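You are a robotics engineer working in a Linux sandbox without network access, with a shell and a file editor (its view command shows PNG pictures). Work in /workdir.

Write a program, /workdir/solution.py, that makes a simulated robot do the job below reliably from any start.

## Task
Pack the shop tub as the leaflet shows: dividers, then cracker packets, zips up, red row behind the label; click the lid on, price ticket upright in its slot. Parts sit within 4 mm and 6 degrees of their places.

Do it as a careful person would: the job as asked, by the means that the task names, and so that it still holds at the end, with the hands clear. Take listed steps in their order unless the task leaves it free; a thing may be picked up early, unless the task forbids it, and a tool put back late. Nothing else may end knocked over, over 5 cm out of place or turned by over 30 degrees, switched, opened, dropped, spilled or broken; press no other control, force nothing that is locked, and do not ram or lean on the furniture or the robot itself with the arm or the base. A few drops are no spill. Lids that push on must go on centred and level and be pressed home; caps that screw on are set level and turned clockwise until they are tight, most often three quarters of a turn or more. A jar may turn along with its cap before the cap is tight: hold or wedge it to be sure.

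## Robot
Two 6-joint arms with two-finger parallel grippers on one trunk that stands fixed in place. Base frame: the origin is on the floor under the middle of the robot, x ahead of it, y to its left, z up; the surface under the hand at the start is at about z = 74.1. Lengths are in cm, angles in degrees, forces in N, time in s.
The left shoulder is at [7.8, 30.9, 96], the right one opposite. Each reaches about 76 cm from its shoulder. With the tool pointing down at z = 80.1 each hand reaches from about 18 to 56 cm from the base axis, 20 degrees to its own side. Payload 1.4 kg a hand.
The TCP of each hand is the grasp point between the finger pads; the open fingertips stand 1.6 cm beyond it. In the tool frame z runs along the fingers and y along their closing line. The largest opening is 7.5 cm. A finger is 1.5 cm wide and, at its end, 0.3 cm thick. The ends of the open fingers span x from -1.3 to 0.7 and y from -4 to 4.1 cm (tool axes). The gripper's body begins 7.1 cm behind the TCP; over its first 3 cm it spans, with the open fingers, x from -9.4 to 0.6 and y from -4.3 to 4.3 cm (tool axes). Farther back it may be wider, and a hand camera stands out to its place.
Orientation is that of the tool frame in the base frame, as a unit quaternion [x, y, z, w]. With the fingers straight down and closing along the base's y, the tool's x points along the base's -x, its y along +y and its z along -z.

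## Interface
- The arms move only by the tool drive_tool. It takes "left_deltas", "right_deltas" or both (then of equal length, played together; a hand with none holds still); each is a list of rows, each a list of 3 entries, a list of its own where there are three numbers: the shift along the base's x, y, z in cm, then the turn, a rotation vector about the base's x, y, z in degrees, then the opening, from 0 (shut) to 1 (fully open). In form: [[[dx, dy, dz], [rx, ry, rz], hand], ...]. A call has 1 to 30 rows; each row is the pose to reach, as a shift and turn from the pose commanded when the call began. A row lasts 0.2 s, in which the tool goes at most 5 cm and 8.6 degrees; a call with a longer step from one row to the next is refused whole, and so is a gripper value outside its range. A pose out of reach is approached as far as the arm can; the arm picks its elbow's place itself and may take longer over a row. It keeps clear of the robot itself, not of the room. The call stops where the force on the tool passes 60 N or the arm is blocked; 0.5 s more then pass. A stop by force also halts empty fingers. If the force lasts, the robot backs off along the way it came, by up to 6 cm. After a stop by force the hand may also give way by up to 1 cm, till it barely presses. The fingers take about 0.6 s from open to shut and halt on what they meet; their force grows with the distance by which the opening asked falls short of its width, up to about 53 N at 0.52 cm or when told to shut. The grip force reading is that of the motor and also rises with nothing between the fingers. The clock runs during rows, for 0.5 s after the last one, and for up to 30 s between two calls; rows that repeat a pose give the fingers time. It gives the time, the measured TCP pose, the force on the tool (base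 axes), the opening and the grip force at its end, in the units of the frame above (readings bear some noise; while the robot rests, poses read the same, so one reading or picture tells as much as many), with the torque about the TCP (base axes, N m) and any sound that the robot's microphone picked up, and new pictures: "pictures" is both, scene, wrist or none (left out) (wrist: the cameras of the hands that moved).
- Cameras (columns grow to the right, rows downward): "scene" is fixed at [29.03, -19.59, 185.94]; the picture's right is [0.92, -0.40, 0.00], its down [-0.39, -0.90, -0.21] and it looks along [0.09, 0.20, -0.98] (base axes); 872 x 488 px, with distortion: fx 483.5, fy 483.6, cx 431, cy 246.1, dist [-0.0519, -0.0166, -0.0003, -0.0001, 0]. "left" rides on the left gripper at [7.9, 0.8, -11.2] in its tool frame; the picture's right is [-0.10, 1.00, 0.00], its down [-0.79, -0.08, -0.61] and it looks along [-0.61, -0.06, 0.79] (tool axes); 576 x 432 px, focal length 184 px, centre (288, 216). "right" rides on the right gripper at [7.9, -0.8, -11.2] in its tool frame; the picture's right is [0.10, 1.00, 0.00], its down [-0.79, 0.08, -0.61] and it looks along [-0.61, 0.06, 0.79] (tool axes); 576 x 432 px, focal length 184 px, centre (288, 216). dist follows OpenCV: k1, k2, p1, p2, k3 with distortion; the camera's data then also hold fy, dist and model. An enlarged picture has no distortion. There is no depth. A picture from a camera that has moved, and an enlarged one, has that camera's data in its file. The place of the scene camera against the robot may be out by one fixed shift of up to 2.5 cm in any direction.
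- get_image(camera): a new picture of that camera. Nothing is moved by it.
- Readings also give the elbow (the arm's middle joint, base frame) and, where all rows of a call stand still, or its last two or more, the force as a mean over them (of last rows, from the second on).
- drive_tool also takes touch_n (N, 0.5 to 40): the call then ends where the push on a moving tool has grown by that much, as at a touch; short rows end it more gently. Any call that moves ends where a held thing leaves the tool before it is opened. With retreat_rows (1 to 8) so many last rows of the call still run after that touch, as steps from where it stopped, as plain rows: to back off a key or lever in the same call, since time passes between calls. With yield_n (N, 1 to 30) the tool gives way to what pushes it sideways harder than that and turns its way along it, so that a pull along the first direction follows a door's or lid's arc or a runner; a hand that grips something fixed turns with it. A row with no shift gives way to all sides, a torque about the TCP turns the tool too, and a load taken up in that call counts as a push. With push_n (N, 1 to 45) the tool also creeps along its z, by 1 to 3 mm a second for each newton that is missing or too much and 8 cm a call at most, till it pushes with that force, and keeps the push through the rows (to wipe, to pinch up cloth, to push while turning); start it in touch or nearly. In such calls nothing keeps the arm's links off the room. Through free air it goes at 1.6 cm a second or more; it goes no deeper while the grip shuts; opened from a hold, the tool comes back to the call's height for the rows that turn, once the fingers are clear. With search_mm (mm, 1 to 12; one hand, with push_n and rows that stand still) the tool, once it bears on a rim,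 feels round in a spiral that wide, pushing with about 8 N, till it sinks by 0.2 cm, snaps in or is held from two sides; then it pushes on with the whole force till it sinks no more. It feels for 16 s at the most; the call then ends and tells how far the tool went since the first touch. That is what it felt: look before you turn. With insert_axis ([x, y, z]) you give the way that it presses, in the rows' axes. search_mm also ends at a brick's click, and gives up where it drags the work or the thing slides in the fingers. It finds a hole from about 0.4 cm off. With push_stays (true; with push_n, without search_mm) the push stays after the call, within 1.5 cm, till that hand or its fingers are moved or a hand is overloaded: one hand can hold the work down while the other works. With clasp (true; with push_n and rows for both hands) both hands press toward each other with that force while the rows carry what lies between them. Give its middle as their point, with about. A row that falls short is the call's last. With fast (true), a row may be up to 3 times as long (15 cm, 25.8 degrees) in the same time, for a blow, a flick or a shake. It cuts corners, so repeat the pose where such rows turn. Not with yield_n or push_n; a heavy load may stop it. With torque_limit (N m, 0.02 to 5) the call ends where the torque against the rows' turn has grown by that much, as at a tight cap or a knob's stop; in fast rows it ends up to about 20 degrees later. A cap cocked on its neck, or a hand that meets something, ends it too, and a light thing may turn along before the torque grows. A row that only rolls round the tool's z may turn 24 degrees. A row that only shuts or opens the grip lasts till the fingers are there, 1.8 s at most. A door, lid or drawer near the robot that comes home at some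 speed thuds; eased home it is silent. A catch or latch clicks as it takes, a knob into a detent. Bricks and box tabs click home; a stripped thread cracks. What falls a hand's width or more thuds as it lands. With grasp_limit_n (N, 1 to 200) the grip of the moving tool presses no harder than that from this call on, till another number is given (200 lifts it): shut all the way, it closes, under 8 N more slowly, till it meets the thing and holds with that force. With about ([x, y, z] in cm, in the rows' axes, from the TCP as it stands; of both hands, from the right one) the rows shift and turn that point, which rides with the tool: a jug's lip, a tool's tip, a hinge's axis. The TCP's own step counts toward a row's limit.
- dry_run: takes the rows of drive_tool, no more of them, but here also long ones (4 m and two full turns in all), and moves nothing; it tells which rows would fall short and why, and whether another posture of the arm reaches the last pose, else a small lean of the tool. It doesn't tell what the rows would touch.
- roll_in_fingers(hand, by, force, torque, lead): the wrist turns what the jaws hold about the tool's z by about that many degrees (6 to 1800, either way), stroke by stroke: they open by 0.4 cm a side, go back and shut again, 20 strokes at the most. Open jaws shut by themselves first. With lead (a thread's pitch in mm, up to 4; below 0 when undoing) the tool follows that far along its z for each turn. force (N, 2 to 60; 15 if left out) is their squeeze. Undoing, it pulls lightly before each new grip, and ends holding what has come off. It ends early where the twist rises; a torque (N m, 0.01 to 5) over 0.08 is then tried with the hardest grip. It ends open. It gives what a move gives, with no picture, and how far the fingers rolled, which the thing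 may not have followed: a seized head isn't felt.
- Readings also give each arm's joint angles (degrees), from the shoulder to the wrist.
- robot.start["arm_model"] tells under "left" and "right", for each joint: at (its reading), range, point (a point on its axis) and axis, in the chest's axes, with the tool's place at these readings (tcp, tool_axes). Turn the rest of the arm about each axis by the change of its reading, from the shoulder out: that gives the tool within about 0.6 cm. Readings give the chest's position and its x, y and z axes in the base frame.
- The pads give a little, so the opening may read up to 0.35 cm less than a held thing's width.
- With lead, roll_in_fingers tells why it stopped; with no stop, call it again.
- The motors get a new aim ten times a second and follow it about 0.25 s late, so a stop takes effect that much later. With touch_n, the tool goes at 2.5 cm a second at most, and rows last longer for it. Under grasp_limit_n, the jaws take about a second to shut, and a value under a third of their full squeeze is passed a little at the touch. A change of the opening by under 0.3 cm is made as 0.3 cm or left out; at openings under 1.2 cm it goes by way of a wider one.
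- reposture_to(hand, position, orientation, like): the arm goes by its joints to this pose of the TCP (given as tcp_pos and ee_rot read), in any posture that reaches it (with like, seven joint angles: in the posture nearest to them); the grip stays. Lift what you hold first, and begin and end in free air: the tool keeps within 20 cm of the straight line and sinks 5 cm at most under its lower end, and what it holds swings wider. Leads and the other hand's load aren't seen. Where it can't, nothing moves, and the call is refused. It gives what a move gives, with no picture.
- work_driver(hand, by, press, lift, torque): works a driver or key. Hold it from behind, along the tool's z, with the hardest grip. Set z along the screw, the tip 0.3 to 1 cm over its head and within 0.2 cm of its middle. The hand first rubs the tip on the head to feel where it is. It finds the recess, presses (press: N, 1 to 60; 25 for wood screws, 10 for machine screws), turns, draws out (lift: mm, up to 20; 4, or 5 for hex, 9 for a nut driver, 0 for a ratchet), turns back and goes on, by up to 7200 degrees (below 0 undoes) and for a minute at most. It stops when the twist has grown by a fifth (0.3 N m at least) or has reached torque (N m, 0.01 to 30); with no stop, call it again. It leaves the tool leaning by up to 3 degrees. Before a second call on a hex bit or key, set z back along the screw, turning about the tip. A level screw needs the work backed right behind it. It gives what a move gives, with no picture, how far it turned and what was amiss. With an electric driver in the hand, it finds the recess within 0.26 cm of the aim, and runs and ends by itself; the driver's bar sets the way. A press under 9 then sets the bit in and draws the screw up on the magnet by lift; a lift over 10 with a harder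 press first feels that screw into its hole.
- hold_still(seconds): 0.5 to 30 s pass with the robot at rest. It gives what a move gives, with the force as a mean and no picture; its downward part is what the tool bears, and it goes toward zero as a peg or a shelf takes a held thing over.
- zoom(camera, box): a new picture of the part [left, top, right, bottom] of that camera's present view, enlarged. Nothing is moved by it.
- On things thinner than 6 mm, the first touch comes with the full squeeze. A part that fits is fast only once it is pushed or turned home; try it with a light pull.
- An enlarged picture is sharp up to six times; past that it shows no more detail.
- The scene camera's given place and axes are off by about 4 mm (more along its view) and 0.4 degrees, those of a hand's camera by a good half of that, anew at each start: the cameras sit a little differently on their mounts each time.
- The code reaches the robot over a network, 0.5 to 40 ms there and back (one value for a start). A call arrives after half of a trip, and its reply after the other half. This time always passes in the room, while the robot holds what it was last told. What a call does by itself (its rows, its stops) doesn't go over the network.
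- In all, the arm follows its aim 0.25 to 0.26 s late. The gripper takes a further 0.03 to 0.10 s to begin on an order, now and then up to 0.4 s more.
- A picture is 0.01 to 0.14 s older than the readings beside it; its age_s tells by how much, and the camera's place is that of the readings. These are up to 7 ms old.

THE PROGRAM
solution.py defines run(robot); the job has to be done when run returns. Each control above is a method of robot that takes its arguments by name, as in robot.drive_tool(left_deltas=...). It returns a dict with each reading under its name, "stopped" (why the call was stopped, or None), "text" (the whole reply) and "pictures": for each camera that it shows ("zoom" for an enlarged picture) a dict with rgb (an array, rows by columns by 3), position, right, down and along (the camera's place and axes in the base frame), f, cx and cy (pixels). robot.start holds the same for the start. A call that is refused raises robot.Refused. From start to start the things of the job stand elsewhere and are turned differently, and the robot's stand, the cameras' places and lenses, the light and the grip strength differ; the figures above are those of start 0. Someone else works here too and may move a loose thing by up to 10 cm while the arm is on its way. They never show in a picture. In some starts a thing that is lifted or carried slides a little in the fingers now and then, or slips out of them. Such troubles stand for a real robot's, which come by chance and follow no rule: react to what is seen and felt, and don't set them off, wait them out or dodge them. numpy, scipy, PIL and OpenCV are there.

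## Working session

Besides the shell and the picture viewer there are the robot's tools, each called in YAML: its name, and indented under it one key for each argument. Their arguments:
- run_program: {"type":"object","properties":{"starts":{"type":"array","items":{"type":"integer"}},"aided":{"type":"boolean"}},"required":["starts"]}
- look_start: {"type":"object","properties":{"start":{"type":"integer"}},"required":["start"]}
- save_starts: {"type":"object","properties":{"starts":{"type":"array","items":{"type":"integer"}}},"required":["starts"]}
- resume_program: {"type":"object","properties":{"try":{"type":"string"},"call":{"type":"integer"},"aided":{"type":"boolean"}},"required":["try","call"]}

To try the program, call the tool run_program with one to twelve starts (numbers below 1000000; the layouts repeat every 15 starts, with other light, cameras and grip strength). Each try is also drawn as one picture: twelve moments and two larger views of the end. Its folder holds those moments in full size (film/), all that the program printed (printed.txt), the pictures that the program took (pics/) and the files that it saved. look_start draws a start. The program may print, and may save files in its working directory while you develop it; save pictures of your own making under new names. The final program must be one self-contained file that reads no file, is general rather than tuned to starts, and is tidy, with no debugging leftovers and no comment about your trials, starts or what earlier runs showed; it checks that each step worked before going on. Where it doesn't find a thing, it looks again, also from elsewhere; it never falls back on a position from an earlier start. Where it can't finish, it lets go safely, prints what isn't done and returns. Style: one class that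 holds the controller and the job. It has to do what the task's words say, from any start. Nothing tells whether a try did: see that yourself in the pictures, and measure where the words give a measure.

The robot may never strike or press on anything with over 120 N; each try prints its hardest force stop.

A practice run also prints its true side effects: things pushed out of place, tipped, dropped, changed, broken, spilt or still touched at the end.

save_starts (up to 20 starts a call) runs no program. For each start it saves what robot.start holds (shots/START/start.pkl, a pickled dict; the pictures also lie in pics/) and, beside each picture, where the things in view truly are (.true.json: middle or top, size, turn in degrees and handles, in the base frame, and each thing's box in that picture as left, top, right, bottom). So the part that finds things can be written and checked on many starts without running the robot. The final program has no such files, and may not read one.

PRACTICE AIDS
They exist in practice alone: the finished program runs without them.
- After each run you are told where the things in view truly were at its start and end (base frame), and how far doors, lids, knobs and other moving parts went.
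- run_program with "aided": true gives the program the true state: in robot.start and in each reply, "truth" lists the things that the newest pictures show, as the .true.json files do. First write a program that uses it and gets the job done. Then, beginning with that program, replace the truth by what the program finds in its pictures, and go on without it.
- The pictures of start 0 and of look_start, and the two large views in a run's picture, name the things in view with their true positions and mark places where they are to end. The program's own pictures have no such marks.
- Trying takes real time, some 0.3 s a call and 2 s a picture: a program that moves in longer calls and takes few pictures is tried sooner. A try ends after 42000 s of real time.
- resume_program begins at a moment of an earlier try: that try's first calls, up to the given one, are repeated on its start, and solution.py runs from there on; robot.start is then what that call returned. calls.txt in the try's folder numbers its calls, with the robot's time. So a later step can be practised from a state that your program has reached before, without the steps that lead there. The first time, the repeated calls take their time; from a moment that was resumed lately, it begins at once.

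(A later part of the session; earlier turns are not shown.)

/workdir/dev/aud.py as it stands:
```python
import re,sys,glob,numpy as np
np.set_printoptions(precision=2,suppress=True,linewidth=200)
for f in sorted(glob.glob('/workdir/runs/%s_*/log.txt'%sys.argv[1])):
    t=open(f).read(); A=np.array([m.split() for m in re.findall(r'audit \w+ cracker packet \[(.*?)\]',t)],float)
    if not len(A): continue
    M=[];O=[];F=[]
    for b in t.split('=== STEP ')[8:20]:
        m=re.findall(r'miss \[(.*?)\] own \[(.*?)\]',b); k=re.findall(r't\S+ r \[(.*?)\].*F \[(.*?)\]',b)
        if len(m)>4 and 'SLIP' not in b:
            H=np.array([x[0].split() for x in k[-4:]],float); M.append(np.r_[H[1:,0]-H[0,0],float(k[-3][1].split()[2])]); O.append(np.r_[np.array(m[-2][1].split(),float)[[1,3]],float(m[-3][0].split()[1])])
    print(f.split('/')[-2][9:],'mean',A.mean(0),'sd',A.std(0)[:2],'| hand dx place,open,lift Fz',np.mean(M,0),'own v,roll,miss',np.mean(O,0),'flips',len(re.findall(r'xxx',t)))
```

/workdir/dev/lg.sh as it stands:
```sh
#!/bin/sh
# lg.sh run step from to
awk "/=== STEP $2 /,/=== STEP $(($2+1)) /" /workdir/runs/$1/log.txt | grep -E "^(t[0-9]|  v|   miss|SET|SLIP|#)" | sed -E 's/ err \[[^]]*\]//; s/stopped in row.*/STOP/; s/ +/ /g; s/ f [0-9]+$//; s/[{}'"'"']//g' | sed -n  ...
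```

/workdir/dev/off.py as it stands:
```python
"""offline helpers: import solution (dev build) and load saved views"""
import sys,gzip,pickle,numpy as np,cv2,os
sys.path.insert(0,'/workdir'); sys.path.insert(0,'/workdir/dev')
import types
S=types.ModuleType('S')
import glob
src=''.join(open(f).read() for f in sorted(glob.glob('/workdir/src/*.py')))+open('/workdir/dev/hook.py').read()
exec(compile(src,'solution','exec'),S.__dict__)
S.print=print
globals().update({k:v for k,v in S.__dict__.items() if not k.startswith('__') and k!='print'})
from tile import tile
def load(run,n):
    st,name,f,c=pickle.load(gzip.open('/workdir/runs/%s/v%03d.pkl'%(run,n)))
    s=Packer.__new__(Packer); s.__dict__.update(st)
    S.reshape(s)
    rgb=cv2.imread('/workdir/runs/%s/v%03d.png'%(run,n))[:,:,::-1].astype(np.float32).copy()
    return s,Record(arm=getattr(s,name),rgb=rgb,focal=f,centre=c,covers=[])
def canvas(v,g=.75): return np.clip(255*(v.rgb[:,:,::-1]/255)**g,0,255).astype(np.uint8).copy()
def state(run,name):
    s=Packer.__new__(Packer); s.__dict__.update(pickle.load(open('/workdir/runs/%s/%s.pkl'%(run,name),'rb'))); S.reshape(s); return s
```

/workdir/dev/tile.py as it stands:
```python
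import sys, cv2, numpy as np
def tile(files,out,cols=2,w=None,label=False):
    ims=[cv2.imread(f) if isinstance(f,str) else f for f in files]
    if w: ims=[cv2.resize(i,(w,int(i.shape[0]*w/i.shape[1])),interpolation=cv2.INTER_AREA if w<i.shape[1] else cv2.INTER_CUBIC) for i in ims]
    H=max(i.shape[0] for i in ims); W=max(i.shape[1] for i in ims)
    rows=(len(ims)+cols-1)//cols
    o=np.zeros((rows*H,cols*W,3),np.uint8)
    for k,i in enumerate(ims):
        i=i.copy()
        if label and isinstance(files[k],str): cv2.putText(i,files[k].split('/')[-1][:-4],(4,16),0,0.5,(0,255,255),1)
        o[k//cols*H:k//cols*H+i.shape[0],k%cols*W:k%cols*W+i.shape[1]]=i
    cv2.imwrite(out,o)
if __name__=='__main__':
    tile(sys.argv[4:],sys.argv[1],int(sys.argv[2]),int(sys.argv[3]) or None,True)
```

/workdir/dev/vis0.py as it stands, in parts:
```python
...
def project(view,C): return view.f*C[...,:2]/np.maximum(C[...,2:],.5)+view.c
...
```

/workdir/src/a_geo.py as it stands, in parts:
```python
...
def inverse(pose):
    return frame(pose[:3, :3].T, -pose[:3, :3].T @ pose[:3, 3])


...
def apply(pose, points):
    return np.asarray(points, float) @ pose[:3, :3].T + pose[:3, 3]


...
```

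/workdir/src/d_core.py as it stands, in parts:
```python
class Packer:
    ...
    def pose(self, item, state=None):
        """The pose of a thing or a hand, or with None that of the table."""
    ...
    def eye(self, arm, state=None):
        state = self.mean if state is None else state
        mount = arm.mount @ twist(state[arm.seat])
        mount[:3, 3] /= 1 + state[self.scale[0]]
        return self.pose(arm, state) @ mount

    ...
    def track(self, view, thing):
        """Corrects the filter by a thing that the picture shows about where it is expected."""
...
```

View /tmp/a.png

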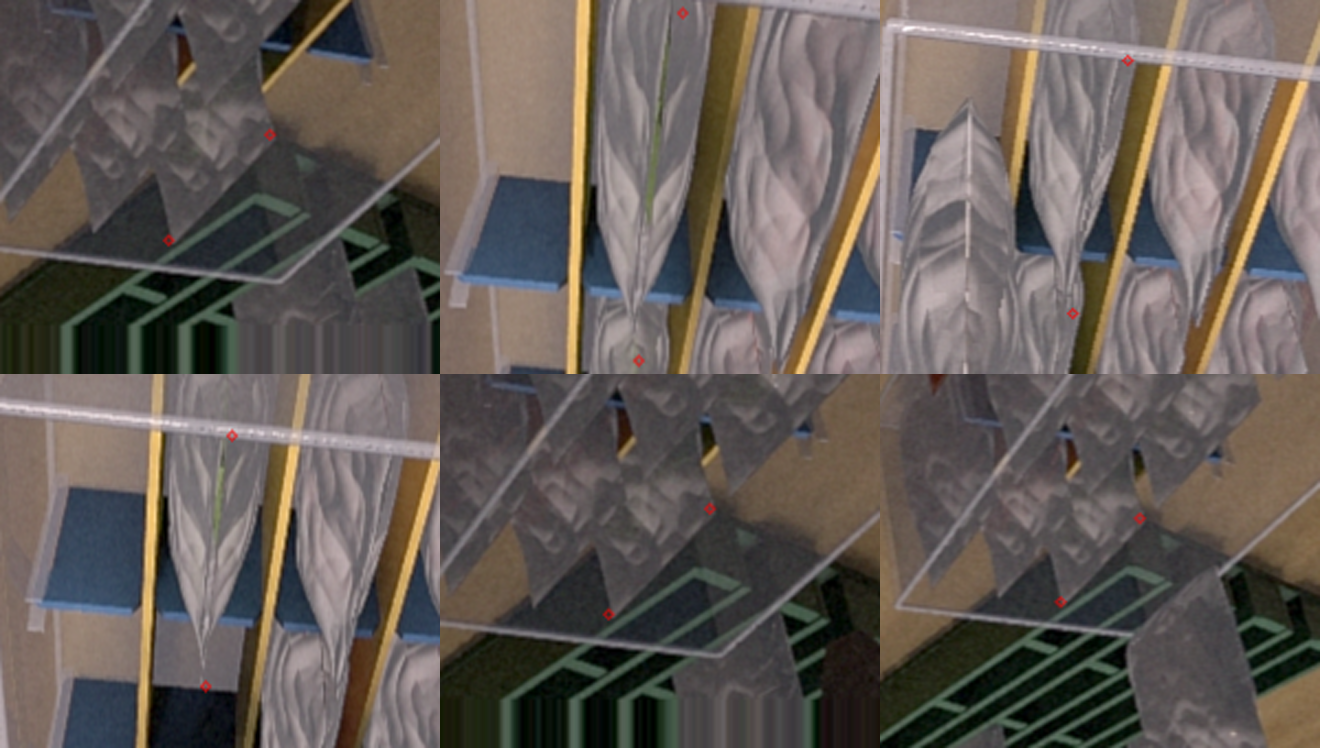

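```bash
cd /workdir; for r in 111 123 124 125 126 131 132 133 134 137; do echo "== $r $(python3 dev/aud.py 064 | grep ^$r | cut -c5-30)"; sh dev/lg.sh 064_start$r 20 | awk '{a[NR]=$0} /push_n: 15/{k=NR} END{for(i=k-2;i<=NR-3;i++)print a[i]}' | cut -c1-100; done; sh dev/lg.sh 064_start131 21 | grep -v "^ v.*ticket" | tail -24 | cut -c1-110
```

```text
== 111 mean [-0.01  0.05  0.07] s
t810.2 l [37.29 -0.56 86.51] w 1.48 F [ 0.5 -0.9 -0.1] touch_n: 8 
 miss [ 0.04 0.13 0.03 0.19 -0.17 -0.1 ] own [-1.64 0.02 -0.54 -0.37 -2.59 0.1 ]
t813.2 l [37.35 -0.76 86.16] w 1.48 F [-0.9 1. 15.9] push_n: 15 
t816.1 l [37.32 -0.73 85.94] w 1.48 F [-1.2 1.8 23.4] push_n: 25 snap
t817.0 l [37.38 -0.8 86.09] w 1.48 F [-2.1 2.4 11.2] snap
t817.8 l [37.39 -0.84 86.15] w 1.48 F [-3. 1.7 5.7] snap
t818.7 l [37.25 -0.67 85.9 ] w 2.96 F [-1. 0.3 0.9] snap
t820.5 l [37.3 -0.67 93.72] w 2.96 F [-0.7 -0.1 -0.3] snap
 v240 r track tub ok sc 0.58 n 46 sur 0.1 d [ 0.23 0.17 -0. -0. -0. 0.03]
 v240 r track lid ok sc 1.00 n 116 sur 1.0 d [-0.06 0.05 -0.2 -0.34 0.44 -0.26]
== 123 mean [0.15 0.08 0.07] sd [
t796.2 l [35.09 -1.26 86.23] w 1.54 F [-0.1 -0.2 -0.6] touch_n: 8 
 miss [ 0.14 -0.05 0.11 0.13 -0.21 -0.12] own [ 0.04 -0.08 -0.09 -1.68 0.25 -0.41]
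t799.1 l [35.05 -1.28 85.94] w 1.52 F [ 0.6 1.9 13.7] push_n: 15 snap
t799.8 l [35.08 -1.32 86.02] w 1.52 F [-0.9 2.7 3.4] snap
t801.0 l [35.14 -1.3 85.9 ] w 3.01 F [ 0.7 1.2 -0.6] snap
t802.7 l [35.28 -1.37 93.69] w 3.01 F [ 0.1 -0.3 -0.4] snap
 v232 r track tub ok sc 0.88 n 69 sur 0.0 d [-0. 0.03 -0. -0. -0. 0.02]
 v232 r track lid ok sc 1.00 n 116 sur 1.3 d [ 0.1 -0.07 -0.14 0.54 -0.26 -0.18]
== 124 mean [0.03 0.06 0.07] sd [
t1373.4 l [37.05 -1.08 86.09] w 1.44 F [-2.1 1.8 -1.2] touch_n: 8 
 miss [0.06 0.13 0.01 0.09 0.27 0.05] own [ 0.01 -0.02 -0.09 -0.47 0.35 -0. ]
t1376.3 l [37.01 -1.08 85.79] w 1.44 F [-2.4 2.1 14. ] push_n: 15 snap
t1377.1 l [37.03 -1.25 85.86] w 1.44 F [-2.9 2.8 4.9] snap
t1378.3 l [37.11 -1.22 85.59] w 3.03 F [-0.1 -0.1 2.4] snap
t1380.0 l [37.18 -1.16 93.34] w 3.03 F [ 0.1 -0.7 -0.6] snap
 v315 r track tub ok sc 0.82 n 64 sur 0.1 d [-0.12 0.12 -0. -0.01 0. 0.02]
 v315 r track lid ok sc 1.00 n 116 sur 1.4 d [-0.07 0.08 -0.19 -0.55 0.19 0. ]
== 125 mean [ 0.08 -0.01  0.08] s
t990.7 l [37.01 -1.07 86.34] w 1.51 F [1. 0.4 0.7] touch_n: 8 
 miss [ 0.02 -0.11 0.21 -0.05 0.03 0.02] own [-0. 0.01 -0.14 -3.04 0.38 -0.01]
t993.7 l [36.97 -1.19 85.89] w 1.53 F [ 1.4 1.6 15.6] push_n: 15 
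t996.6 l [36.96 -1.19 85.7 ] w 1.55 F [-0.6 4.2 26. ] push_n: 25 
t999.5 l [36.77 -1.19 84.94] w 1.57 F [-2.3 6. 33. ] push_n: 35 snap
t1000.7 l [37.07 -1.56 85.7 ] w 1.57 F [-0.4 4. 17.9] snap
t1001.4 l [37.09 -1.63 85.81] w 1.57 F [0. 1.4 9.4] snap
t1002.2 l [37.09 -1.65 85.83] w 1.57 F [0.8 2.7 4.5] snap
t1004.1 l [37.08 -1.7 85.95] w 2.95 F [-0.1 -0.3 -1.3] snap
t1005.9 l [36.9 -1.11 93.4 ] w 2.95 F [ 0.5 -0.8 -1.5] snap
 v259 r track tub ok sc 0.84 n 85 sur 0.6 d [ 0.59 -0.1 -0.01 0. 0.01 0.4 ]
 v259 r track lid ok sc 0.89 n 103 sur 1.7 d [ 0.07 0.09 -0.11 -1.27 -0.14 0.09]
== 126 mean [ 0.06 -0.02  0.07] s
t943.0 l [37.26 -1.03 86.06] w 1.46 F [ 0.9 0.1 -0.2] touch_n: 8 
 miss [-0.01 0.08 -0. 0.15 0.61 -0.1 ] own [-0.34 -0.01 -0.06 -0.62 -0.32 0.32]
t946.0 l [37.27 -1.01 85.69] w 1.46 F [-0.7 0.4 13. ] push_n: 15 snap
t946.7 l [37.26 -1.07 85.76] w 1.46 F [-3.6 3. 5.6] snap
t947.9 l [37.23 -1.09 85.67] w 2.95 F [-0.4 0.4 3.8] snap
t949.6 l [37.32 -0.99 93.21] w 2.95 F [-0.9 0.6 -1.6] snap
 v245 r track tub ok sc 0.76 n 59 sur 0.0 d [-0.05 0.06 -0. 0. -0. 0. ]
 v245 r track lid ok sc 1.00 n 116 sur 1.1 d [-0.06 0.07 -0.18 -0.49 0.27 -0.18]
== 131 mean [0.06 0.15 0.06] sd [
t767.8 l [37.16 -1.56 85.99] w 1.44 F [ 0.4 -0.7 1.1] touch_n: 8 
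 miss [-0.16 -0.09 0.05 0.07 0.23 0.06] own [ 0.45 -0. 0.06 -0.23 0.71 0.06]
t770.7 l [37.15 -1.64 85.68] w 1.44 F [ 1.3 0.5 14.2] push_n: 15 snap
t771.5 l [37.17 -1.65 85.77] w 1.44 F [-0.7 0. 5.6] snap
t772.4 l [37.43 -1.8 85.78] w 3.04 F [-0.3 0.4 4.8] snap
t774.2 l [37.22 -1.59 93.29] w 3.04 F [-0.7 0.6 -0.4] snap
 v244 r track tub ok sc 0.81 n 64 sur 0.2 d [ 0.21 -0.19 -0. 0. -0. 0.42]
 v244 r track lid ok sc 0.99 n 115 sur 1.4 d [-0.07 0.07 -0.17 -0.7 0.29 -0.34]
== 132 mean [0.08 0.1  0.07] sd [
t807.0 l [36.98 -1.63 86.16] w 1.46 F [-0.3 0.7 1.6] touch_n: 8 
 miss [-0.14 0.06 0.06 0.37 0.08 -0.14] own [ 0.15 -0.04 -0.1 -1.41 0.3 0.23]
t809.9 l [36.95 -1.59 85.9 ] w 1.46 F [-1.6 0.2 14.1] push_n: 15 
t812.9 l [36.95 -1.54 85.69] w 1.46 F [-2.8 1.3 23.5] push_n: 25 snap
t813.8 l [37. -1.59 85.88] w 1.46 F [-4.5 2.5 9.6] snap
t814.5 l [37.03 -1.58 85.92] w 1.46 F [-1.9 1. 7.5] snap
t815.3 l [37.07 -1.59 86.01] w 1.46 F [-2.3 1.1 2.8] snap
t816.4 l [37.07 -1.58 85.82] w 2.96 F [-1. 0.2 1.3] snap
t818.2 l [37.15 -1.67 93.47] w 2.96 F [-0.6 0.1 -1.4] snap
 v237 r track tub ok sc 0.83 n 65 sur 0.0 d [ 0.01 0.09 -0. -0. -0. 0.03]
 v237 r track lid ok sc 1.00 n 116 sur 1.3 d [-0.07 0.08 -0.18 -0.55 0.28 -0.27]
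== 133 mean [ 0.1  -0.    0.07] s
t1003.9 l [35.61 -0.94 86.18] w 1.44 F [-0.3 0. 2.7] touch_n: 8 
 miss [-0.11 0.02 0.02 0.01 0.52 0.04] own [-0.04 -0.04 -0.18 -1.44 0.41 -0.03]
t1006.8 l [35.61 -0.93 85.89] w 1.44 F [-2.7 1.4 14.3] push_n: 15 snap
t1007.6 l [35.63 -0.95 85.98] w 1.44 F [-2.5 1.9 4.7] snap
t1008.7 l [35.61 -0.97 85.72] w 3.04 F [-1.4 1.2 0.6] snap
t1010.5 l [35.7 -0.86 93.53] w 3.04 F [ 1.3 -0.5 -0.4] snap
 v258 r track tub ok sc 0.73 n 57 sur 0.0 d [-0.03 0.08 -0. 0. -0. 0.19]
 v258 r track lid ok sc 1.00 n 116 sur 1.3 d [-0.09 0.08 -0.17 -0.57 0.3 -0.09]
== 134 mean [0.07 0.02 0.17] sd [
t757.9 l [36.87 -0.74 86.45] w 1.45 F [1.2 0.7 0.4] touch_n: 8 
 miss [-0.04 0.01 -0.05 -0.12 -0.03 0.16] own [ 0.22 -0.12 -0.5 -1.92 -0.02 -0.34]
t760.9 l [36.88 -0.69 86.19] w 1.45 F [ 0.1 0.4 14.8] push_n: 15 
t763.8 l [36.85 -0.69 86.01] w 1.45 F [-1.8 0.9 23.7] push_n: 25 
t766.8 l [36.58 -0.48 85.21] w 1.48 F [-1.9 2.4 34.8] push_n: 35 snap
t767.9 l [36.84 -0.83 85.92] w 1.48 F [-3. 2.5 22.2] snap
t768.9 l [36.92 -0.92 86.07] w 1.48 F [-2.3 2.2 10.2] snap
t769.6 l [36.96 -0.94 86.16] w 1.48 F [-1.4 2.3 4.8] snap
t772.0 l [37. -0.94 86.31] w 2.98 F [-0.3 1.1 -0.2] snap
t773.8 l [36.99 -0.79 93.67] w 2.98 F [ 1. -1.4 0.6] snap
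 v236 r track tub ok sc 0.90 n 71 sur 0.1 d [ 0.16 0.21 -0. -0. -0. 0.05]
 v236 r track lid ok sc 1.00 n 116 sur 1.4 d [ 0.08 -0.08 -0.19 0.4 -0.23 0.18]
== 137 mean [ 0.08 -0.01  0.17] s
 miss [-0.02 0.02 0.02 0.15 0.26 -0.14] own [ 0.07 -0.02 -0.08 -0.47 -0.06 0.02]
#TEXT head pan, tilt: [-0.2, 55.4]
t875.2 l [36.84 -1.38 85.79] w 1.44 F [-3.2 2.4 12.3] push_n: 15 snap
#TEXT head pan, tilt: [-0.2, 55.4]
t875.9 l [36.83 -1.41 85.85] w 1.44 F [-3.3 1.3 7.9] snap
#TEXT head pan, tilt: [-0.2, 55.4]
t876.6 l [36.95 -1.44 85.93] w 1.44 F [-2.2 2.8 3. ] snap
#TEXT head pan, tilt: [-0.2, 55.4]
t877.8 l [36.96 -1.51 85.77] w 3.04 F [-0.3 0.6 0.5] snap
#TEXT head pan, tilt: [-0.2, 55.4]
t879.5 l [37. -1.25 93.52] w 3.04 F [-0.5 -0.1 -1.1] snap
 v244 r track tub ok sc 0.68 n 54 sur 0.0 d [ 0.06 0.12 -0. 0. -0. -0.05]
 v244 r track lid ok sc 1.00 n 116 sur 1.1 d [-0.06 0.07 -0.15 -0.54 0.28 -0.26]
 miss [ 0.04 -0.1 -0.16 -0.33 0.39 -0.16] own [ 0.28 0.01 -0.17 0.12 0.25 -0.38]
t792.5 l [36.75 -1.41 91.73] w 0.09 F [-0.9 0.6 -0.3] touch_n: 8 snap
 v250 r track tub ok sc 0.83 n 87 sur 0.1 d [ 0.01 -0.01 0.01 0.01 -0.01 -0.01]
 v251 l track tub ok sc 0.82 n 87 sur 0.6 d [-0.07 0.05 -0.06 0.03 0.06 -0.07]
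 miss [ 0.06 0.1 0.28 0.41 -0.71 0.27] own [ 0.28 0.01 -0.16 0.16 0.29 -0.44]
t794.3 l [36.67 -1.38 91.51] w 0.09 F [-2.6 1.6 0. ] touch_n: 8 snap
 v252 r track tub ok sc 0.83 n 87 sur 0.1 d [ 0.01 -0. 0. 0.01 -0.02 -0.01]
 v253 l track tub ok sc 0.88 n 90 sur 0.9 d [-0.01 -0.02 -0.03 -0.04 -0.02 -0.13]
 miss [-0.03 0.02 0.03 0.1 0.06 0.15] own [ 0.27 0. -0.17 0.18 0.29 -0.47]
t796.7 l [36.64 -1.88 90.52] w 0.09 F [0.5 0.2 0.4] touch_n: 8 snap
 v254 r track tub ok sc 0.82 n 86 sur 0.2 d [ 0.01 -0.01 0. 0.01 -0.02 -0. ]
 v255 l track tub ok sc 0.91 n 92 sur 1.0 d [-0.01 0.03 -0.02 0.01 -0.03 -0.11]
 miss [ 0. -0.02 0.02 0.11 0.06 0. ] own [ 0.28 -0. -0.16 0.17 0.28 -0.52]
t798.9 l [36.77 -1.06 89.8 ] w 0.09 F [ 1.8 -2.2 0.3] touch_n: 8 snap
 v256 r track tub ok sc 0.89 n 94 sur 0.7 d [ 0. -0. -0. 0.02 -0.02 -0.01]
 v257 l track tub ok sc 0.88 n 91 sur 0.5 d [-0.05 0.04 -0.03 0. -0.01 0.06]
 miss [ 0.03 -0.02 -0.19 -0.39 0.52 -0.02] own [ 0.29 -0. -0.16 0.15 0.3 -0.51]
t801.2 l [36.7 -0.97 89.59] w 0.09 F [ 1. -1.9 1. ] touch_n: 8 snap
 miss [-0.02 0.04 0.05 0.02 -0.26 0.12] own [ 0.29 -0. -0.16 0.15 0.3 -0.51]
t802.4 l [36.59 -0.97 89.52] w 1.19 F [ 1.5 -0.5 -0.1] snap
t804.1 l [36.68 -1.04 97.5 ] w 1.19 F [-1.6 0.2 -0.1] snap
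 v258 r track tub ok sc 0.92 n 98 sur 0.7 d [ 0. -0. -0.01 0.01 -0.02 -0.01]
 v259 l track tub ok sc 0.87 n 95 sur 0.6 d [-0.12 -0.05 -0.09 -0.12 0.13 0.06]
 miss [ 0.02 -0.03 0.04 -0.29 -0.15 0.1 ] own [ 0.02 -0.03 0.04 -0.29 -0.15 0.1 ]
```

```bash
cd /workdir/dev; cat > t.py <<'EOF'
from off import *
ims=[]
for n in (235,239,242,244,248,258):
    s,v=load('064_start131',n); s.track(v,s.tub); p=[p for p in s.packets if p.name.startswith('green')][0]; P=inverse(s.eye(v.arm))@s.pose(p); im=canvas(v)
    x=project(v,apply(P,[(-2.7,0,8.4),(2.7,0,8.4),(2.7,0,0)]))
    for q in x: cv2.circle(im,tuple(q.round().astype(int)),2,(0,0,255),1)
    c=x[1:].mean(0); im=cv2.resize(cv2.getRectSubPix(im,(200,170),tuple(map(float,c))),None,fx=2.2,fy=2.2,interpolation=cv2.INTER_CUBIC); cv2.putText(im,str(n),(5,20),0,.6,(0,255,255)); ims.append(im)
cv2.imwrite('/tmp/a.png',np.vstack([np.hstack(ims[k:k+3]) for k in (0,3)]))
EOF
python3 t.py
```

```text
(no output)
```

View /tmp/a.png

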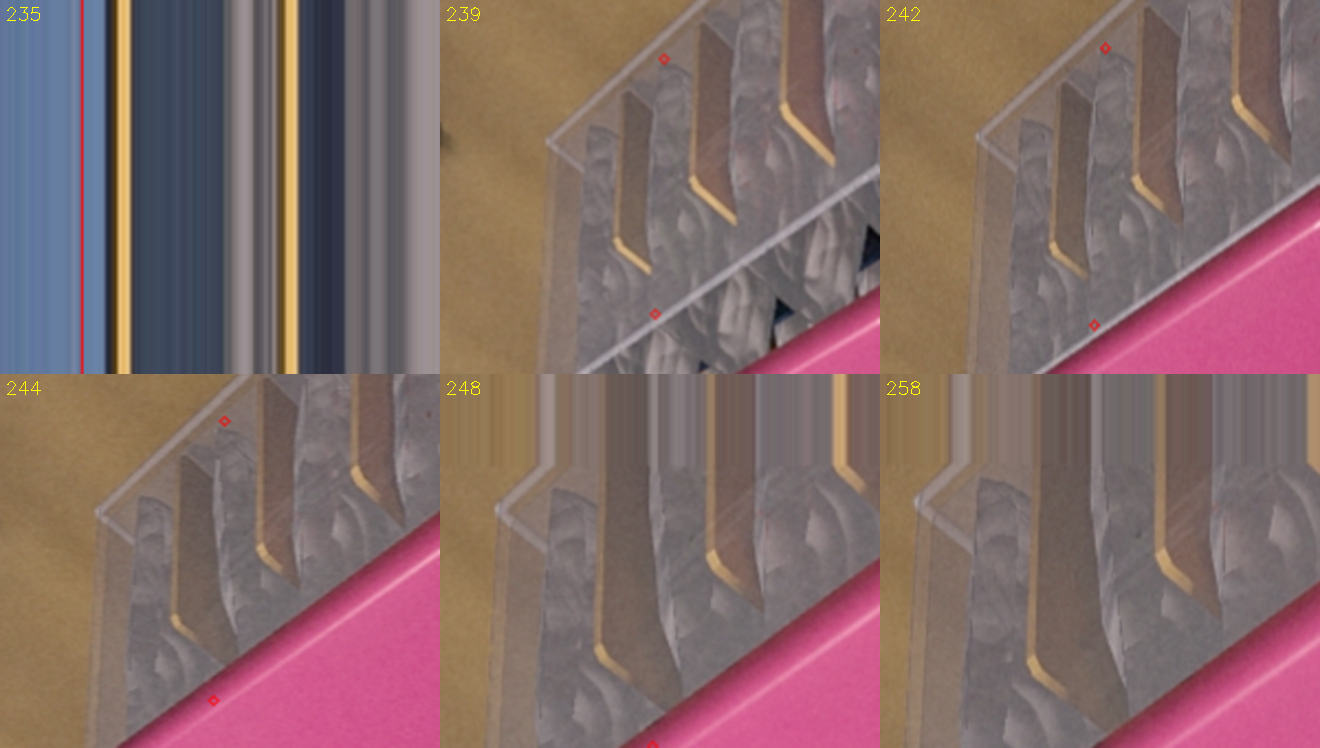

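```bash
cd /workdir && du -sh /workdir && wc -l src/*.py && cat src/d_core.py
```

```text
4.0G	/workdir
   140 src/a_geo.py
   172 src/b_shapes.py
   303 src/c_vision.py
   447 src/d_core.py
   832 src/e_job.py
    16 src/z_end.py
  1910 total

class Packer:
    """The filter, the arms' control and the job."""

    PLAY = np.array([.15, .15, .15, .25, .25, .25])

    def __init__(self, robot):
        self.robot = robot
        self.mean, self.covariance = np.zeros(0), np.zeros((0, 0))
        self.scale = self.unknown([.025])
        self.left, self.right = self.arms = [self.new_arm(name) for name in ('left', 'right')]
        self.read(robot.start)
        self.things, self.heard = [], ''
        self.prepare_job()

    # ------------------------------------------------------------ filter

    def unknown(self, sigma):
        slots = np.arange(len(sigma)) + len(self.mean)
        self.mean = np.r_[self.mean, np.zeros(len(sigma))]
        self.covariance = np.pad(self.covariance, (0, len(sigma)))
        self.covariance[slots, slots] = np.square(sigma)
        return slots

    def new_arm(self, name):
        start = self.robot.start
        data, camera = start['arm_model'][name], start['pictures'][name]
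        chest = frame(np.array(start['chest axes']).T, start['chest position'])
        axes = np.array(data['axis'])[JOINTS] @ chest[:3, :3].T
        chain = Record(axes=axes / np.linalg.norm(axes, axis=1)[:, None], zero=np.array(data['at'])[JOINTS],
                       points=apply(chest, np.array(data['point'])[JOINTS]),
                       tool=self.squared(chest @ frame(np.array(data['tool_axes']).T, data['tcp'])))
        hand = frame(from_quaternion(start[name + '_ee_rot']), start[name + '_tcp_pos'])
        eye = self.squared(frame(np.array([camera['right'], camera['down'], camera['along']]).T, camera['position']))
        limits = np.array(data['range'])[JOINTS] + (3, -3)
        limits[2, 0] = 30
        arm = Record(name=name, side=1 if name == 'left' else -1, chain=chain, limits=limits, joints=chain.zero,
                     mount=inverse(hand) @ eye, focal=camera['f'], size=np.array(camera['rgb'].shape[1::-1]),
                     offset=self.unknown([1, 1, 1, 3.5, 3.5, 3.5]), play=self.unknown(self.PLAY),
                     base=self.unknown([2.5, 2.5, 1.6] if name == 'left' else [0, 0, 1.6]),
                     seat=self.unknown(sigmas(.2, .25)), grip=1., parent=None)
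        arm.slots = np.r_[arm.offset, arm.play, arm.base, arm.seat]
        return arm

    @staticmethod
    def squared(pose):
        left, _, right = np.linalg.svd(pose[:3, :3])
        return frame(left @ right, pose[:3, 3])

    def new_thing(self, name, shape, hull, repeats=(), enough=.6, **handling):
        """hull is the box to keep clear of; repeats are the steps at which the thing looks the same."""
        thing = Record(name=name, shape=shape, hull=np.reshape(hull, (3, 2)), repeats=repeats, enough=enough,
                       parent=None, base=None, settled=True, fallen=False, stops=0,
                       slots=self.unknown([0.] * 6), **handling)
        self.things.append(thing)
        return thing

    def assume(self, thing, parent, base, sigma):
        """Starts a thing afresh at base in its parent's frame; no parent means on the table."""
        thing.parent, thing.base = parent, base
        self.mean[thing.slots] = self.covariance[thing.slots] = self.covariance[:, thing.slots] = 0
        self.loosen(thing, sigma)

    def assume_standing(self, thing, pose, length=5., angle=20.):
        base = shift(*pose[:2, 3]) @ turn(W, heading(pose))
        self.assume(thing, None, base, sigmas((length, length, .03), (.1, .1, angle)))

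    def loosen(self, thing, sigma, about=np.eye(4)):
        """Adds to a thing's uncertainty, along and round the axes of a frame that is given in its own."""
        lever = np.kron(np.eye(2), about[:3, :3])
        lever[:3, 3:] = np.cross(about[:3, 3], about[:3, :3].T).T
        self.covariance[np.ix_(thing.slots, thing.slots)] += lever * np.square(sigma) @ lever.T

    def pose(self, item, state=None):
        """The pose of a thing or a hand, or with None that of the table."""
        state = self.mean if state is None else state
        if item is None:
            return on_table()
        if not self.is_arm(item):
            return self.pose(item.parent, state) @ item.base @ twist(state[item.slots])
        pose = forward(item.chain, item.joints + state[item.offset] + state[item.play]) @ item.rest
        pose[:3, 3] = ORIGIN + (pose[:3, 3] + state[item.base] - ORIGIN) / (1 + state[self.scale[0]])
        return pose

    def is_arm(self, item):
        return item is self.left or item is self.right

    def eye(self, arm, state=None):
        state = self.mean if state is None else state
        mount = arm.mount @ twist(state[arm.seat])
        mount[:3, 3] /= 1 + state[self.scale[0]]
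        return self.pose(arm, state) @ mount

    def seen_from(self, arm, thing, state=None):
        """A thing's pose in a camera's frame, and how its twist follows the filter's state."""
        state = self.mean if state is None else state
        slots, item = [*self.scale, *arm.slots], thing
        while item is not None:
            slots, item = slots + list(item.slots), item.parent
        pose = inverse(self.eye(arm, state)) @ self.pose(thing, state)
        slope = np.zeros((6, len(state)))
        for slot in set(slots):
            nudged = state.copy()
            nudged[slot] += 1e-4
            slope[:, slot] = untwist(inverse(self.eye(arm, nudged) @ pose) @ self.pose(thing, nudged)) * 1e4
        return pose, slope

    def update(self, arm, thing, found):
        damp = np.linalg.inv(np.eye(6) + found.information * sigmas(.02, .06) ** 2)
        information, pull, state = damp @ found.information, damp @ found.pull, self.mean
        for _ in range(3):
            pose, slope = self.seen_from(arm, thing, state)
            cross = self.covariance @ slope.T
            gain = cross @ np.linalg.inv(np.eye(6) + information @ slope @ cross)
            away = untwist(inverse(found.pose) @ pose) + slope @ (self.mean - state)
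            state = self.mean + gain @ (pull - information @ away)
        self.mean = state
        self.covariance -= gain @ information @ cross.T
        self.covariance = (self.covariance + self.covariance.T) / 2

    def read(self, reply):
        """Takes in the readings. Moving joints forget their play; in a stretched arm it is wider and lasts longer."""
        for arm in self.arms:
            joints = np.array(reply[arm.name + '_joint angles'])[JOINTS]
            travel, stretch = np.abs(joints - arm.joints), np.clip((BENT - joints[2]) / 20, 0, 1)
            keep = np.exp(-(travel / 3 + np.linalg.norm(travel) / 30) / (1 + 20 * stretch))
            self.mean[arm.play] *= keep
            self.covariance[arm.play] *= keep[:, None]
            self.covariance[:, arm.play] *= keep
            play = self.PLAY * np.hypot(1, stretch * self.mean[arm.offset[3]])
            self.covariance[arm.play, arm.play] += (1 - keep ** 2) * play ** 2
            self.covariance[arm.offset, arm.offset] += .03 ** 2 * np.linalg.norm(travel) / 30
            arm.joints, arm.width = joints, reply[arm.name + '_grip_width']
            arm.force = np.array(reply[arm.name + '_wrist_force'])
            arm.reading = frame(from_quaternion(reply[arm.name + '_ee_rot']), reply[arm.name + '_tcp_pos'])
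            arm.rest = inverse(forward(arm.chain, joints)) @ arm.reading

    # ------------------------------------------------------------ looking

    def photograph(self, arm, points=None, margin=1.5):
        """A picture enlarged to show the points, or else the whole view."""
        half, middle = arm.size / 2, arm.size / 2
        if points is not None:
            points = apply(inverse(self.eye(arm)), points)
            spots = np.clip(project(Record(focal=arm.focal, centre=half), points), 0, arm.size)
            reach = np.ptp(spots, axis=0) / 2 + margin * arm.focal / max(np.median(points[:, 2]), 5)
            half = np.ceil(np.clip((reach / half).max(), 1 / 6, 1) * half / (4, 3) - 1e-6) * (4, 3)
            middle = np.clip((spots.min(0) + spots.max(0)) // 2, half, arm.size - half)
        reply = self.robot.zoom(camera=arm.name, box=[int(k) for k in (*(middle - half), *(middle + half))])
        picture = reply['pictures']['zoom']
        return Record(arm=arm, rgb=np.asarray(picture['rgb'], np.float32), focal=picture['f'], covers=[],
                      centre=np.array([picture['cx'], picture['cy']]) - .5)

    def whole(self, thing):
        """A thing's model together with the parts that are settled in it."""
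        parts = [part for part in self.things if part.parent is thing and part.settled]
        return joined(thing.shape, *(placed(part.shape, part.base) for part in parts)) if parts else thing.shape

    def extent(self, *things):
        return np.vstack([apply(self.pose(thing), self.whole(thing).edges[:, POINT]) for thing in things])

    def cover(self, view, thing):
        back = inverse(self.eye(view.arm))
        others = [(other, other.shape) for other in self.things if other.base is not None and other is not thing
                  and not (other.parent is thing and other.settled)]
        others += [(arm, hand_model(arm.width)) for arm in self.arms]
        view.covers = [(back @ self.pose(item), shape.blocks) for item, shape in others]

    def measure(self, view, thing, starts=(None,), reach=None):
        expected, slope = self.seen_from(view.arm, thing)
        spread, shape = slope @ self.covariance @ slope.T, self.whole(thing)
        self.cover(view, thing)
        return max((fit(view, shape, expected, spread, start, reach) for start in starts),
                   key=lambda found: found.agreed * found.score * (1 - .15 * (found.surprise > 50)))

    def jolt(self, thing):
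        """Allows for a slip of a thing in the fingers, or for a nudge where it stands."""
        if self.is_arm(thing.parent):
            self.loosen(thing, sigmas((.5, .05, .5), (1 + 5 * thing.fallen, 6, 1)), thing.grasp)
        elif thing.parent is None and not thing.fallen:
            self.loosen(thing, sigmas((.4, .4, 0), (0, 0, 2.5)))
        else:
            self.loosen(thing, sigmas(.3, 3))

    def track(self, view, thing):
        """Corrects the filter by a thing that the picture shows about where it is expected."""
        found = self.measure(view, thing)
        before = self.covariance.copy()
        if found.score < .95:
            self.jolt(thing)
            expected, slope = self.seen_from(view.arm, thing)
            draws = np.random.default_rng(0).multivariate_normal(ZERO.repeat(2), slope @ self.covariance @ slope.T, 8)
            starts = [None] + [expected @ twist(1.2 * draw) for draw in draws]
            if thing.repeats and found.score < .8:
                pose = self.pose(thing)
                starts += self.guesses(view, thing, pose[:2, 3], (8, 8), heading(pose) + np.arange(-9, 10, 3))[0][:5]
            elif self.is_arm(thing.parent):
                pivot = thing.grasp
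                starts += [expected @ pivot @ turn(V, angle) @ inverse(pivot) for angle in range(-27, 28, 6)]
            moved = self.measure(view, thing, starts)
            if moved.agreed > 1.12 * found.agreed + 2 and moved.score > found.score or found.surprise > 50:
                found = moved
            else:
                self.covariance = before.copy()
        if found.score < thing.enough or found.surprise > 50 or found.agreed < 6:
            self.covariance = before
            return False
        self.update(view.arm, thing, found)
        return True

    def guesses(self, view, thing, middle, extent, yaws):
        """Likely poses, in the camera's frame, of a thing within extent of middle, and their error in px."""
        eye = self.eye(view.arm)
        grid = np.mgrid[-extent[0]:extent[0] + .1:.8, -extent[1]:extent[1] + .1:.8, 0:1].reshape(3, -1).T
        centre = inverse(eye) @ on_table(*middle)
        slack = int(np.clip(.6 * view.focal / np.linalg.norm(centre[:3, 3]), 2, 9))
        poses = [centre @ turn(W, yaw) for yaw in yaws]
        return search(view, self.whole(thing), poses, grid @ eye[:3, :3], slack, 10), 2.2 * slack

    def candidate(self, view, thing, middle, extent, yaws):
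        """The best fit of a thing that stands within extent of middle, and its pose; changes nothing."""
        eye, (starts, reach) = self.eye(view.arm), self.guesses(view, thing, middle, extent, yaws)
        before, fits = (self.mean.copy(), self.covariance.copy(), thing.parent, thing.base), []
        for _ in range(4):
            for start in starts:
                self.assume_standing(thing, eye @ start, 8., 25.)
                fits.append(self.measure(view, thing, reach=reach))
            best = np.argmax([found.agreed * found.score * (found.surprise < 40) for found in fits])
            if best < len(fits) - len(starts):
                break
            starts = [fits[best].pose @ shift(way * u, way * v) for u, v in thing.repeats for way in (-1, 1)]
        self.mean, self.covariance, thing.parent, thing.base = before
        return fits[best], eye @ fits[best].pose

    def make_out(self, views, part, middle, extent):
        """The fit of a part that lies anyhow within extent of middle, from pairs of views."""
        if not views:
            return Record(pose=np.eye(4), merit=0)
        grid = np.mgrid[0:2 * extent + 6:.5, 0:2 * extent + 6:.5, 0:19:.5]
        space = Record(low=np.r_[middle[:2] - extent - 3, ORIGIN[2] + .1], step=.5, size=grid.shape[1:])
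        grid, points = grid.reshape(3, -1).T + space.low, np.zeros((0, 3))
        space.taken = self.room(grid, part, self.tub, self.tray, self.rack, exact=True) < .3
        if part.wrinkled:
            points = thinned(np.vstack([wrinkles(*pair) for pair in zip(views[::2], views[1::2])]))
            points = points[(self.room(points, part, exact=True) > .4) & (points[:, 2] > ORIGIN[2] + .8)
                            & (np.abs(points - middle)[:, :2].max(1) < extent + 2)]
            counts = np.bincount(cells_of(space, points), minlength=len(grid)).reshape(space.size)
            space.skin = np.minimum(gaussian_filter(counts * 1., .9) * 2, 1).ravel()
        else:
            space.skin = np.mean([tinted(view, int(part.shape.edges[0, TINT]), grid) for view in views], 0) ** 2 * .7
        for view in views[::2]:
            view.open = ~np.any([hidden(apply(inverse(view.eye @ cover), grid), inverse(cover)[:3, 3], blocks)
                                 for cover, blocks in view.covers], axis=0)
        starts = sift(views[::2], space, part.shape.edges, part.source, 14)
        fits = [fit_all(views, points, part.shape, start) for start in starts]
        core = (box_points(part.hull) + part.hull.mean(1)) / 2
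        for found in fits:
            free = space.taken[cells_of(space, apply(found.pose, core))].mean() < .5
            found.merit = (found.merit + .06 * found.pose[2, 2]) * free
        return max(fits, key=lambda found: found.merit)

    def find(self, arm, thing, middle, extent, yaws):
        """Searches the camera's view for a standing thing, then an enlargement of the likeliest place."""
        corners = np.array([(x, y, z) for x in (-1, 1) for y in (-1, 1) for z in (0, 1)])
        view = self.photograph(arm, apply(on_table(*middle), corners * (*extent, 9)), 5.)
        _, pose = self.candidate(view, thing, middle, extent, yaws)
        view = self.photograph(arm, apply(pose, self.whole(thing).edges[:, POINT]), 4.)
        found, pose = self.candidate(view, thing, pose[:2, 3], (4.8, 4.8), heading(pose) + np.arange(-16, 17, 4))
        if found.score < thing.enough or found.agreed < 20 or found.surprise > 40:
            return False
        expected, slope = self.seen_from(arm, thing)
        away = untwist(inverse(expected) @ found.pose)[:2]
        if away @ np.linalg.solve(slope[:2] @ self.covariance @ slope[:2].T, away) > 12:
            self.assume_standing(thing, pose, 8., 25.)
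        self.update(arm, thing, found)
        return True

    # ------------------------------------------------------------ moving

    def joints_for(self, arm, target, near=None):
        """The joint readings that truly bring the hand to target, or None if it is out of reach."""
        error = self.mean[arm.offset] + self.mean[arm.play]
        position = ORIGIN + (target[:3, 3] - ORIGIN) * (1 + self.mean[self.scale[0]]) - self.mean[arm.base]
        if near is None:
            bearing = self.bearing(arm, position)
            spin = np.clip((heading(target @ turn(V, 180)) - bearing + 180) % 360 - 180, -110, 110)
            near = np.array([-arm.side * bearing, 45, 75, 45, 90, arm.side * spin])
        joints, miss = solve_joints(arm.chain, frame(target[:3, :3], position) @ inverse(arm.rest), near + error,
                                    arm.limits + error[:, None])
        return joints - error if miss < .03 else None

    def reaches(self, arm, *targets):
        return all(self.joints_for(arm, target) is not None for target in targets)

    def drive(self, arm, path, grip=None, **options):
        """Plays joint readings as rows; returns why the call was stopped, if it was."""
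        arm.grip = arm.grip if grip is None else float(np.clip(grip, 0, 1))
        poses = [forward(arm.chain, joints) @ arm.rest for joints in path]
        for first in range(0, len(poses), 18):
            rows, last = [], arm.reading
            for pose in poses[first:first + 18]:
                step = untwist(inverse(last) @ pose)
                count = int(np.ceil(max(np.linalg.norm(step[:3]) / 4.8, np.linalg.norm(step[3:]) / DEG / 8.2, .5)))
                for between in (blend(last, pose, (k + 1) / count) for k in range(count)):
                    spin = turn_vector(between[:3, :3] @ arm.reading[:3, :3].T) / DEG
                    rows.append([(between[:3, 3] - arm.reading[:3, 3]).tolist(), spin.tolist(), arm.grip])
                last = pose
            reply = self.robot.drive_tool(**{arm.name + '_deltas': rows[:30]}, pictures='none', **options)
            self.read(reply)
            self.heard += reply.get('heard') or ''
            if 'left the tool' in (reply['stopped'] or ''):
                raise Slipped('a thing slipped out of the %s hand' % arm.name)
            if reply['stopped']:
                return reply['stopped']
        return None

    def glide(self, arm, *targets, pace=2.5, wait=0, **options):
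        """Moves the hand along straight lines after wait rows; pace is in cm a row."""
        path, joints, last = [arm.joints] * wait, arm.joints, self.pose(arm)
        for target in targets:
            step = untwist(inverse(last) @ target)
            count = int(np.ceil(max(np.linalg.norm(step[:3]), np.linalg.norm(step[3:]) / DEG / 2.4, .01) / pace))
            for k in range(count):
                joints = self.joints_for(arm, blend(last, target, (k + 1) / count), joints)
                if joints is None:
                    raise Setback('a place is out of the %s arm\'s reach' % arm.name)
                path.append(joints)
            last = target
        return self.drive(arm, path, **options)

    def carried(self, arm):
        return next((thing for thing in self.things if thing.parent is arm), None)

    def probes(self, arm, opening):
        """Points on the outside of a hand, its camera and its load, in the tool's frame."""
        points = [hand_points(opening)]
        load = self.carried(arm)
        if load is not None:
            points.append(apply(self.in_hand(load), box_points(load.hull)))
        return np.vstack(points)

    def in_hand(self, thing):
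        return thing.base @ twist(self.mean[thing.slots])

    def room(self, points, *ignore, exact=False):
        """How far each of the points stays from the things on the table: from their hulls, unless exact."""
        least = np.full(len(points), np.inf)
        for thing in self.things:
            if not self.is_arm(thing.parent) and not any(thing is other for other in ignore):
                local = apply(inverse(self.pose(thing)), points)
                for box in thing.shape.solids if exact else [thing.hull]:
                    least = np.minimum(least, np.maximum(box[:, 0] - local, local - box[:, 1]).max(1))
        return least

    def headroom(self, points, *ignore):
        return np.minimum(self.room(points, *ignore), points[:, 2] - ORIGIN[2]).min()

    def pose_at(self, arm, joints):
        now, arm.joints = arm.joints, joints
        pose, arm.joints = self.pose(arm), now
        return pose

    def raised(self, arm, pose, rise):
        """Joints for a pose lifted by rise, with the fingers leant outward as far as the reach asks."""
        across = np.cross(W, self.outward(arm, pose))
        for lean in range(0, 41, 5):
            joints = self.joints_for(arm, frame(rotation(-across * lean * DEG) @ pose[:3, :3], pose[:3, 3] + rise * W))
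            if joints is not None:
                return joints
        return None

    def travel(self, arm, target, opening=None):
        """Moves the hand through free air by its joints, in as low an arch as clears everything."""
        goal, start = self.joints_for(arm, target), self.pose(arm)
        if goal is None:
            raise Setback('a place is out of the %s arm\'s reach' % arm.name)
        probes, best = self.probes(arm, max(arm.width, opening or 0)), None
        ends = min(self.headroom(apply(pose, probes)) for pose in (start, target))
        for rise in (0, 2, 4, 7, 10):
            stops = [self.raised(arm, pose, rise) for pose in (start, target)] if rise else []
            path = [arm.joints]
            for stop in [joints for joints in stops if joints is not None] + [goal]:
                count = 1 + int(np.abs(stop - path[-1]).max() / 4)
                path += list(np.linspace(path[-1], stop, count + 1)[1:])
            middle = path[len(path) // 4:-(len(path) // 4) or None]
            room = min(self.headroom(apply(self.pose_at(arm, joints), probes)) - needed
                       for part, needed in ((path, min(ends - .2, 1.5)), (middle, min(ends + .5, 1.5)))
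                       for joints in part)
            if best is None or room > best[0] + .05:
                best = room, path
            if room >= 0:
                break
        path = best[1]
        path = path[1:-1] + [(path[-2] + 3 * goal) / 4, goal]
        if self.drive(arm, path, None if opening is None else opening / OPEN):
            raise Setback('the %s arm was stopped on its way' % arm.name)

    def above(self, arm, pose, rise):
        """The pose lifted by rise, or by as much of it as the arm reaches."""
        for part in (1, .8, .6, .4, .2):
            joints = self.raised(arm, pose, rise * part)
            if joints is not None:
                return self.pose_at(arm, joints)
        return pose

    def lift(self, arm, straight, rise):
        """Takes the hand up by rise, of which the first part is straight up."""
        pose = self.pose(arm)
        steps = [shift(z=height) @ pose for height in range(1, straight + 1)]
        self.glide(arm, *[step for step in steps if self.reaches(arm, step)][-1:], self.above(arm, pose, rise), pace=1.6)

    def press(self, arm, force, rows=8):
        self.drive(arm, [arm.joints] * rows, push_n=force, insert_axis=[0, 0, -1])

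    def relax(self, arm):
        """Eases off a press, by which the soft joints have been bent."""
        for _ in range(4):
            if arm.force[2] > 7:
                self.glide(arm, shift(z=(arm.force[2] - 3) / 25) @ self.pose(arm), pace=.6)

    def set_grip(self, arm, opening, **options):
        """Opens or shuts the fingers to so many cm."""
        self.drive(arm, [arm.joints] * 2, opening / OPEN, **options)

    def vantage(self, arm, point, yaw, pitch, roll, distance, ahead=10.):
        """The hand's pose that shows a point so many degrees ahead of the fingers' direction."""
        pose = tool(yaw, pitch, roll)
        ray = pose[:3, :3] @ (-np.sin(ahead * DEG), 0, np.cos(ahead * DEG))
        return shift(*(point - distance * ray - pose[:3, :3] @ arm.mount[:3, 3])) @ pose

    def lookout(self, arm, poses):
        """Takes a camera to the first of the poses that is high enough, if possible with the elbow well bent."""
        poses = [pose for pose in poses if self.height(pose) > 16 and self.reaches(arm, pose)]
        if poses:
            pose = max(poses, key=lambda pose: min(self.joints_for(arm, pose)[2], BENT))
            self.travel(arm, pose, None if self.carried(arm) else OPEN)
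        return bool(poses)

    def bearing(self, arm, point):
        way = point - arm.chain.points[0]
        return np.arctan2(way[1], way[0]) / DEG

    def outward(self, arm, pose):
        return turn(W, self.bearing(arm, pose[:3, 3]))[:3, 0]

    def height(self, pose):
        return pose[2, 3] - ORIGIN[2]
```

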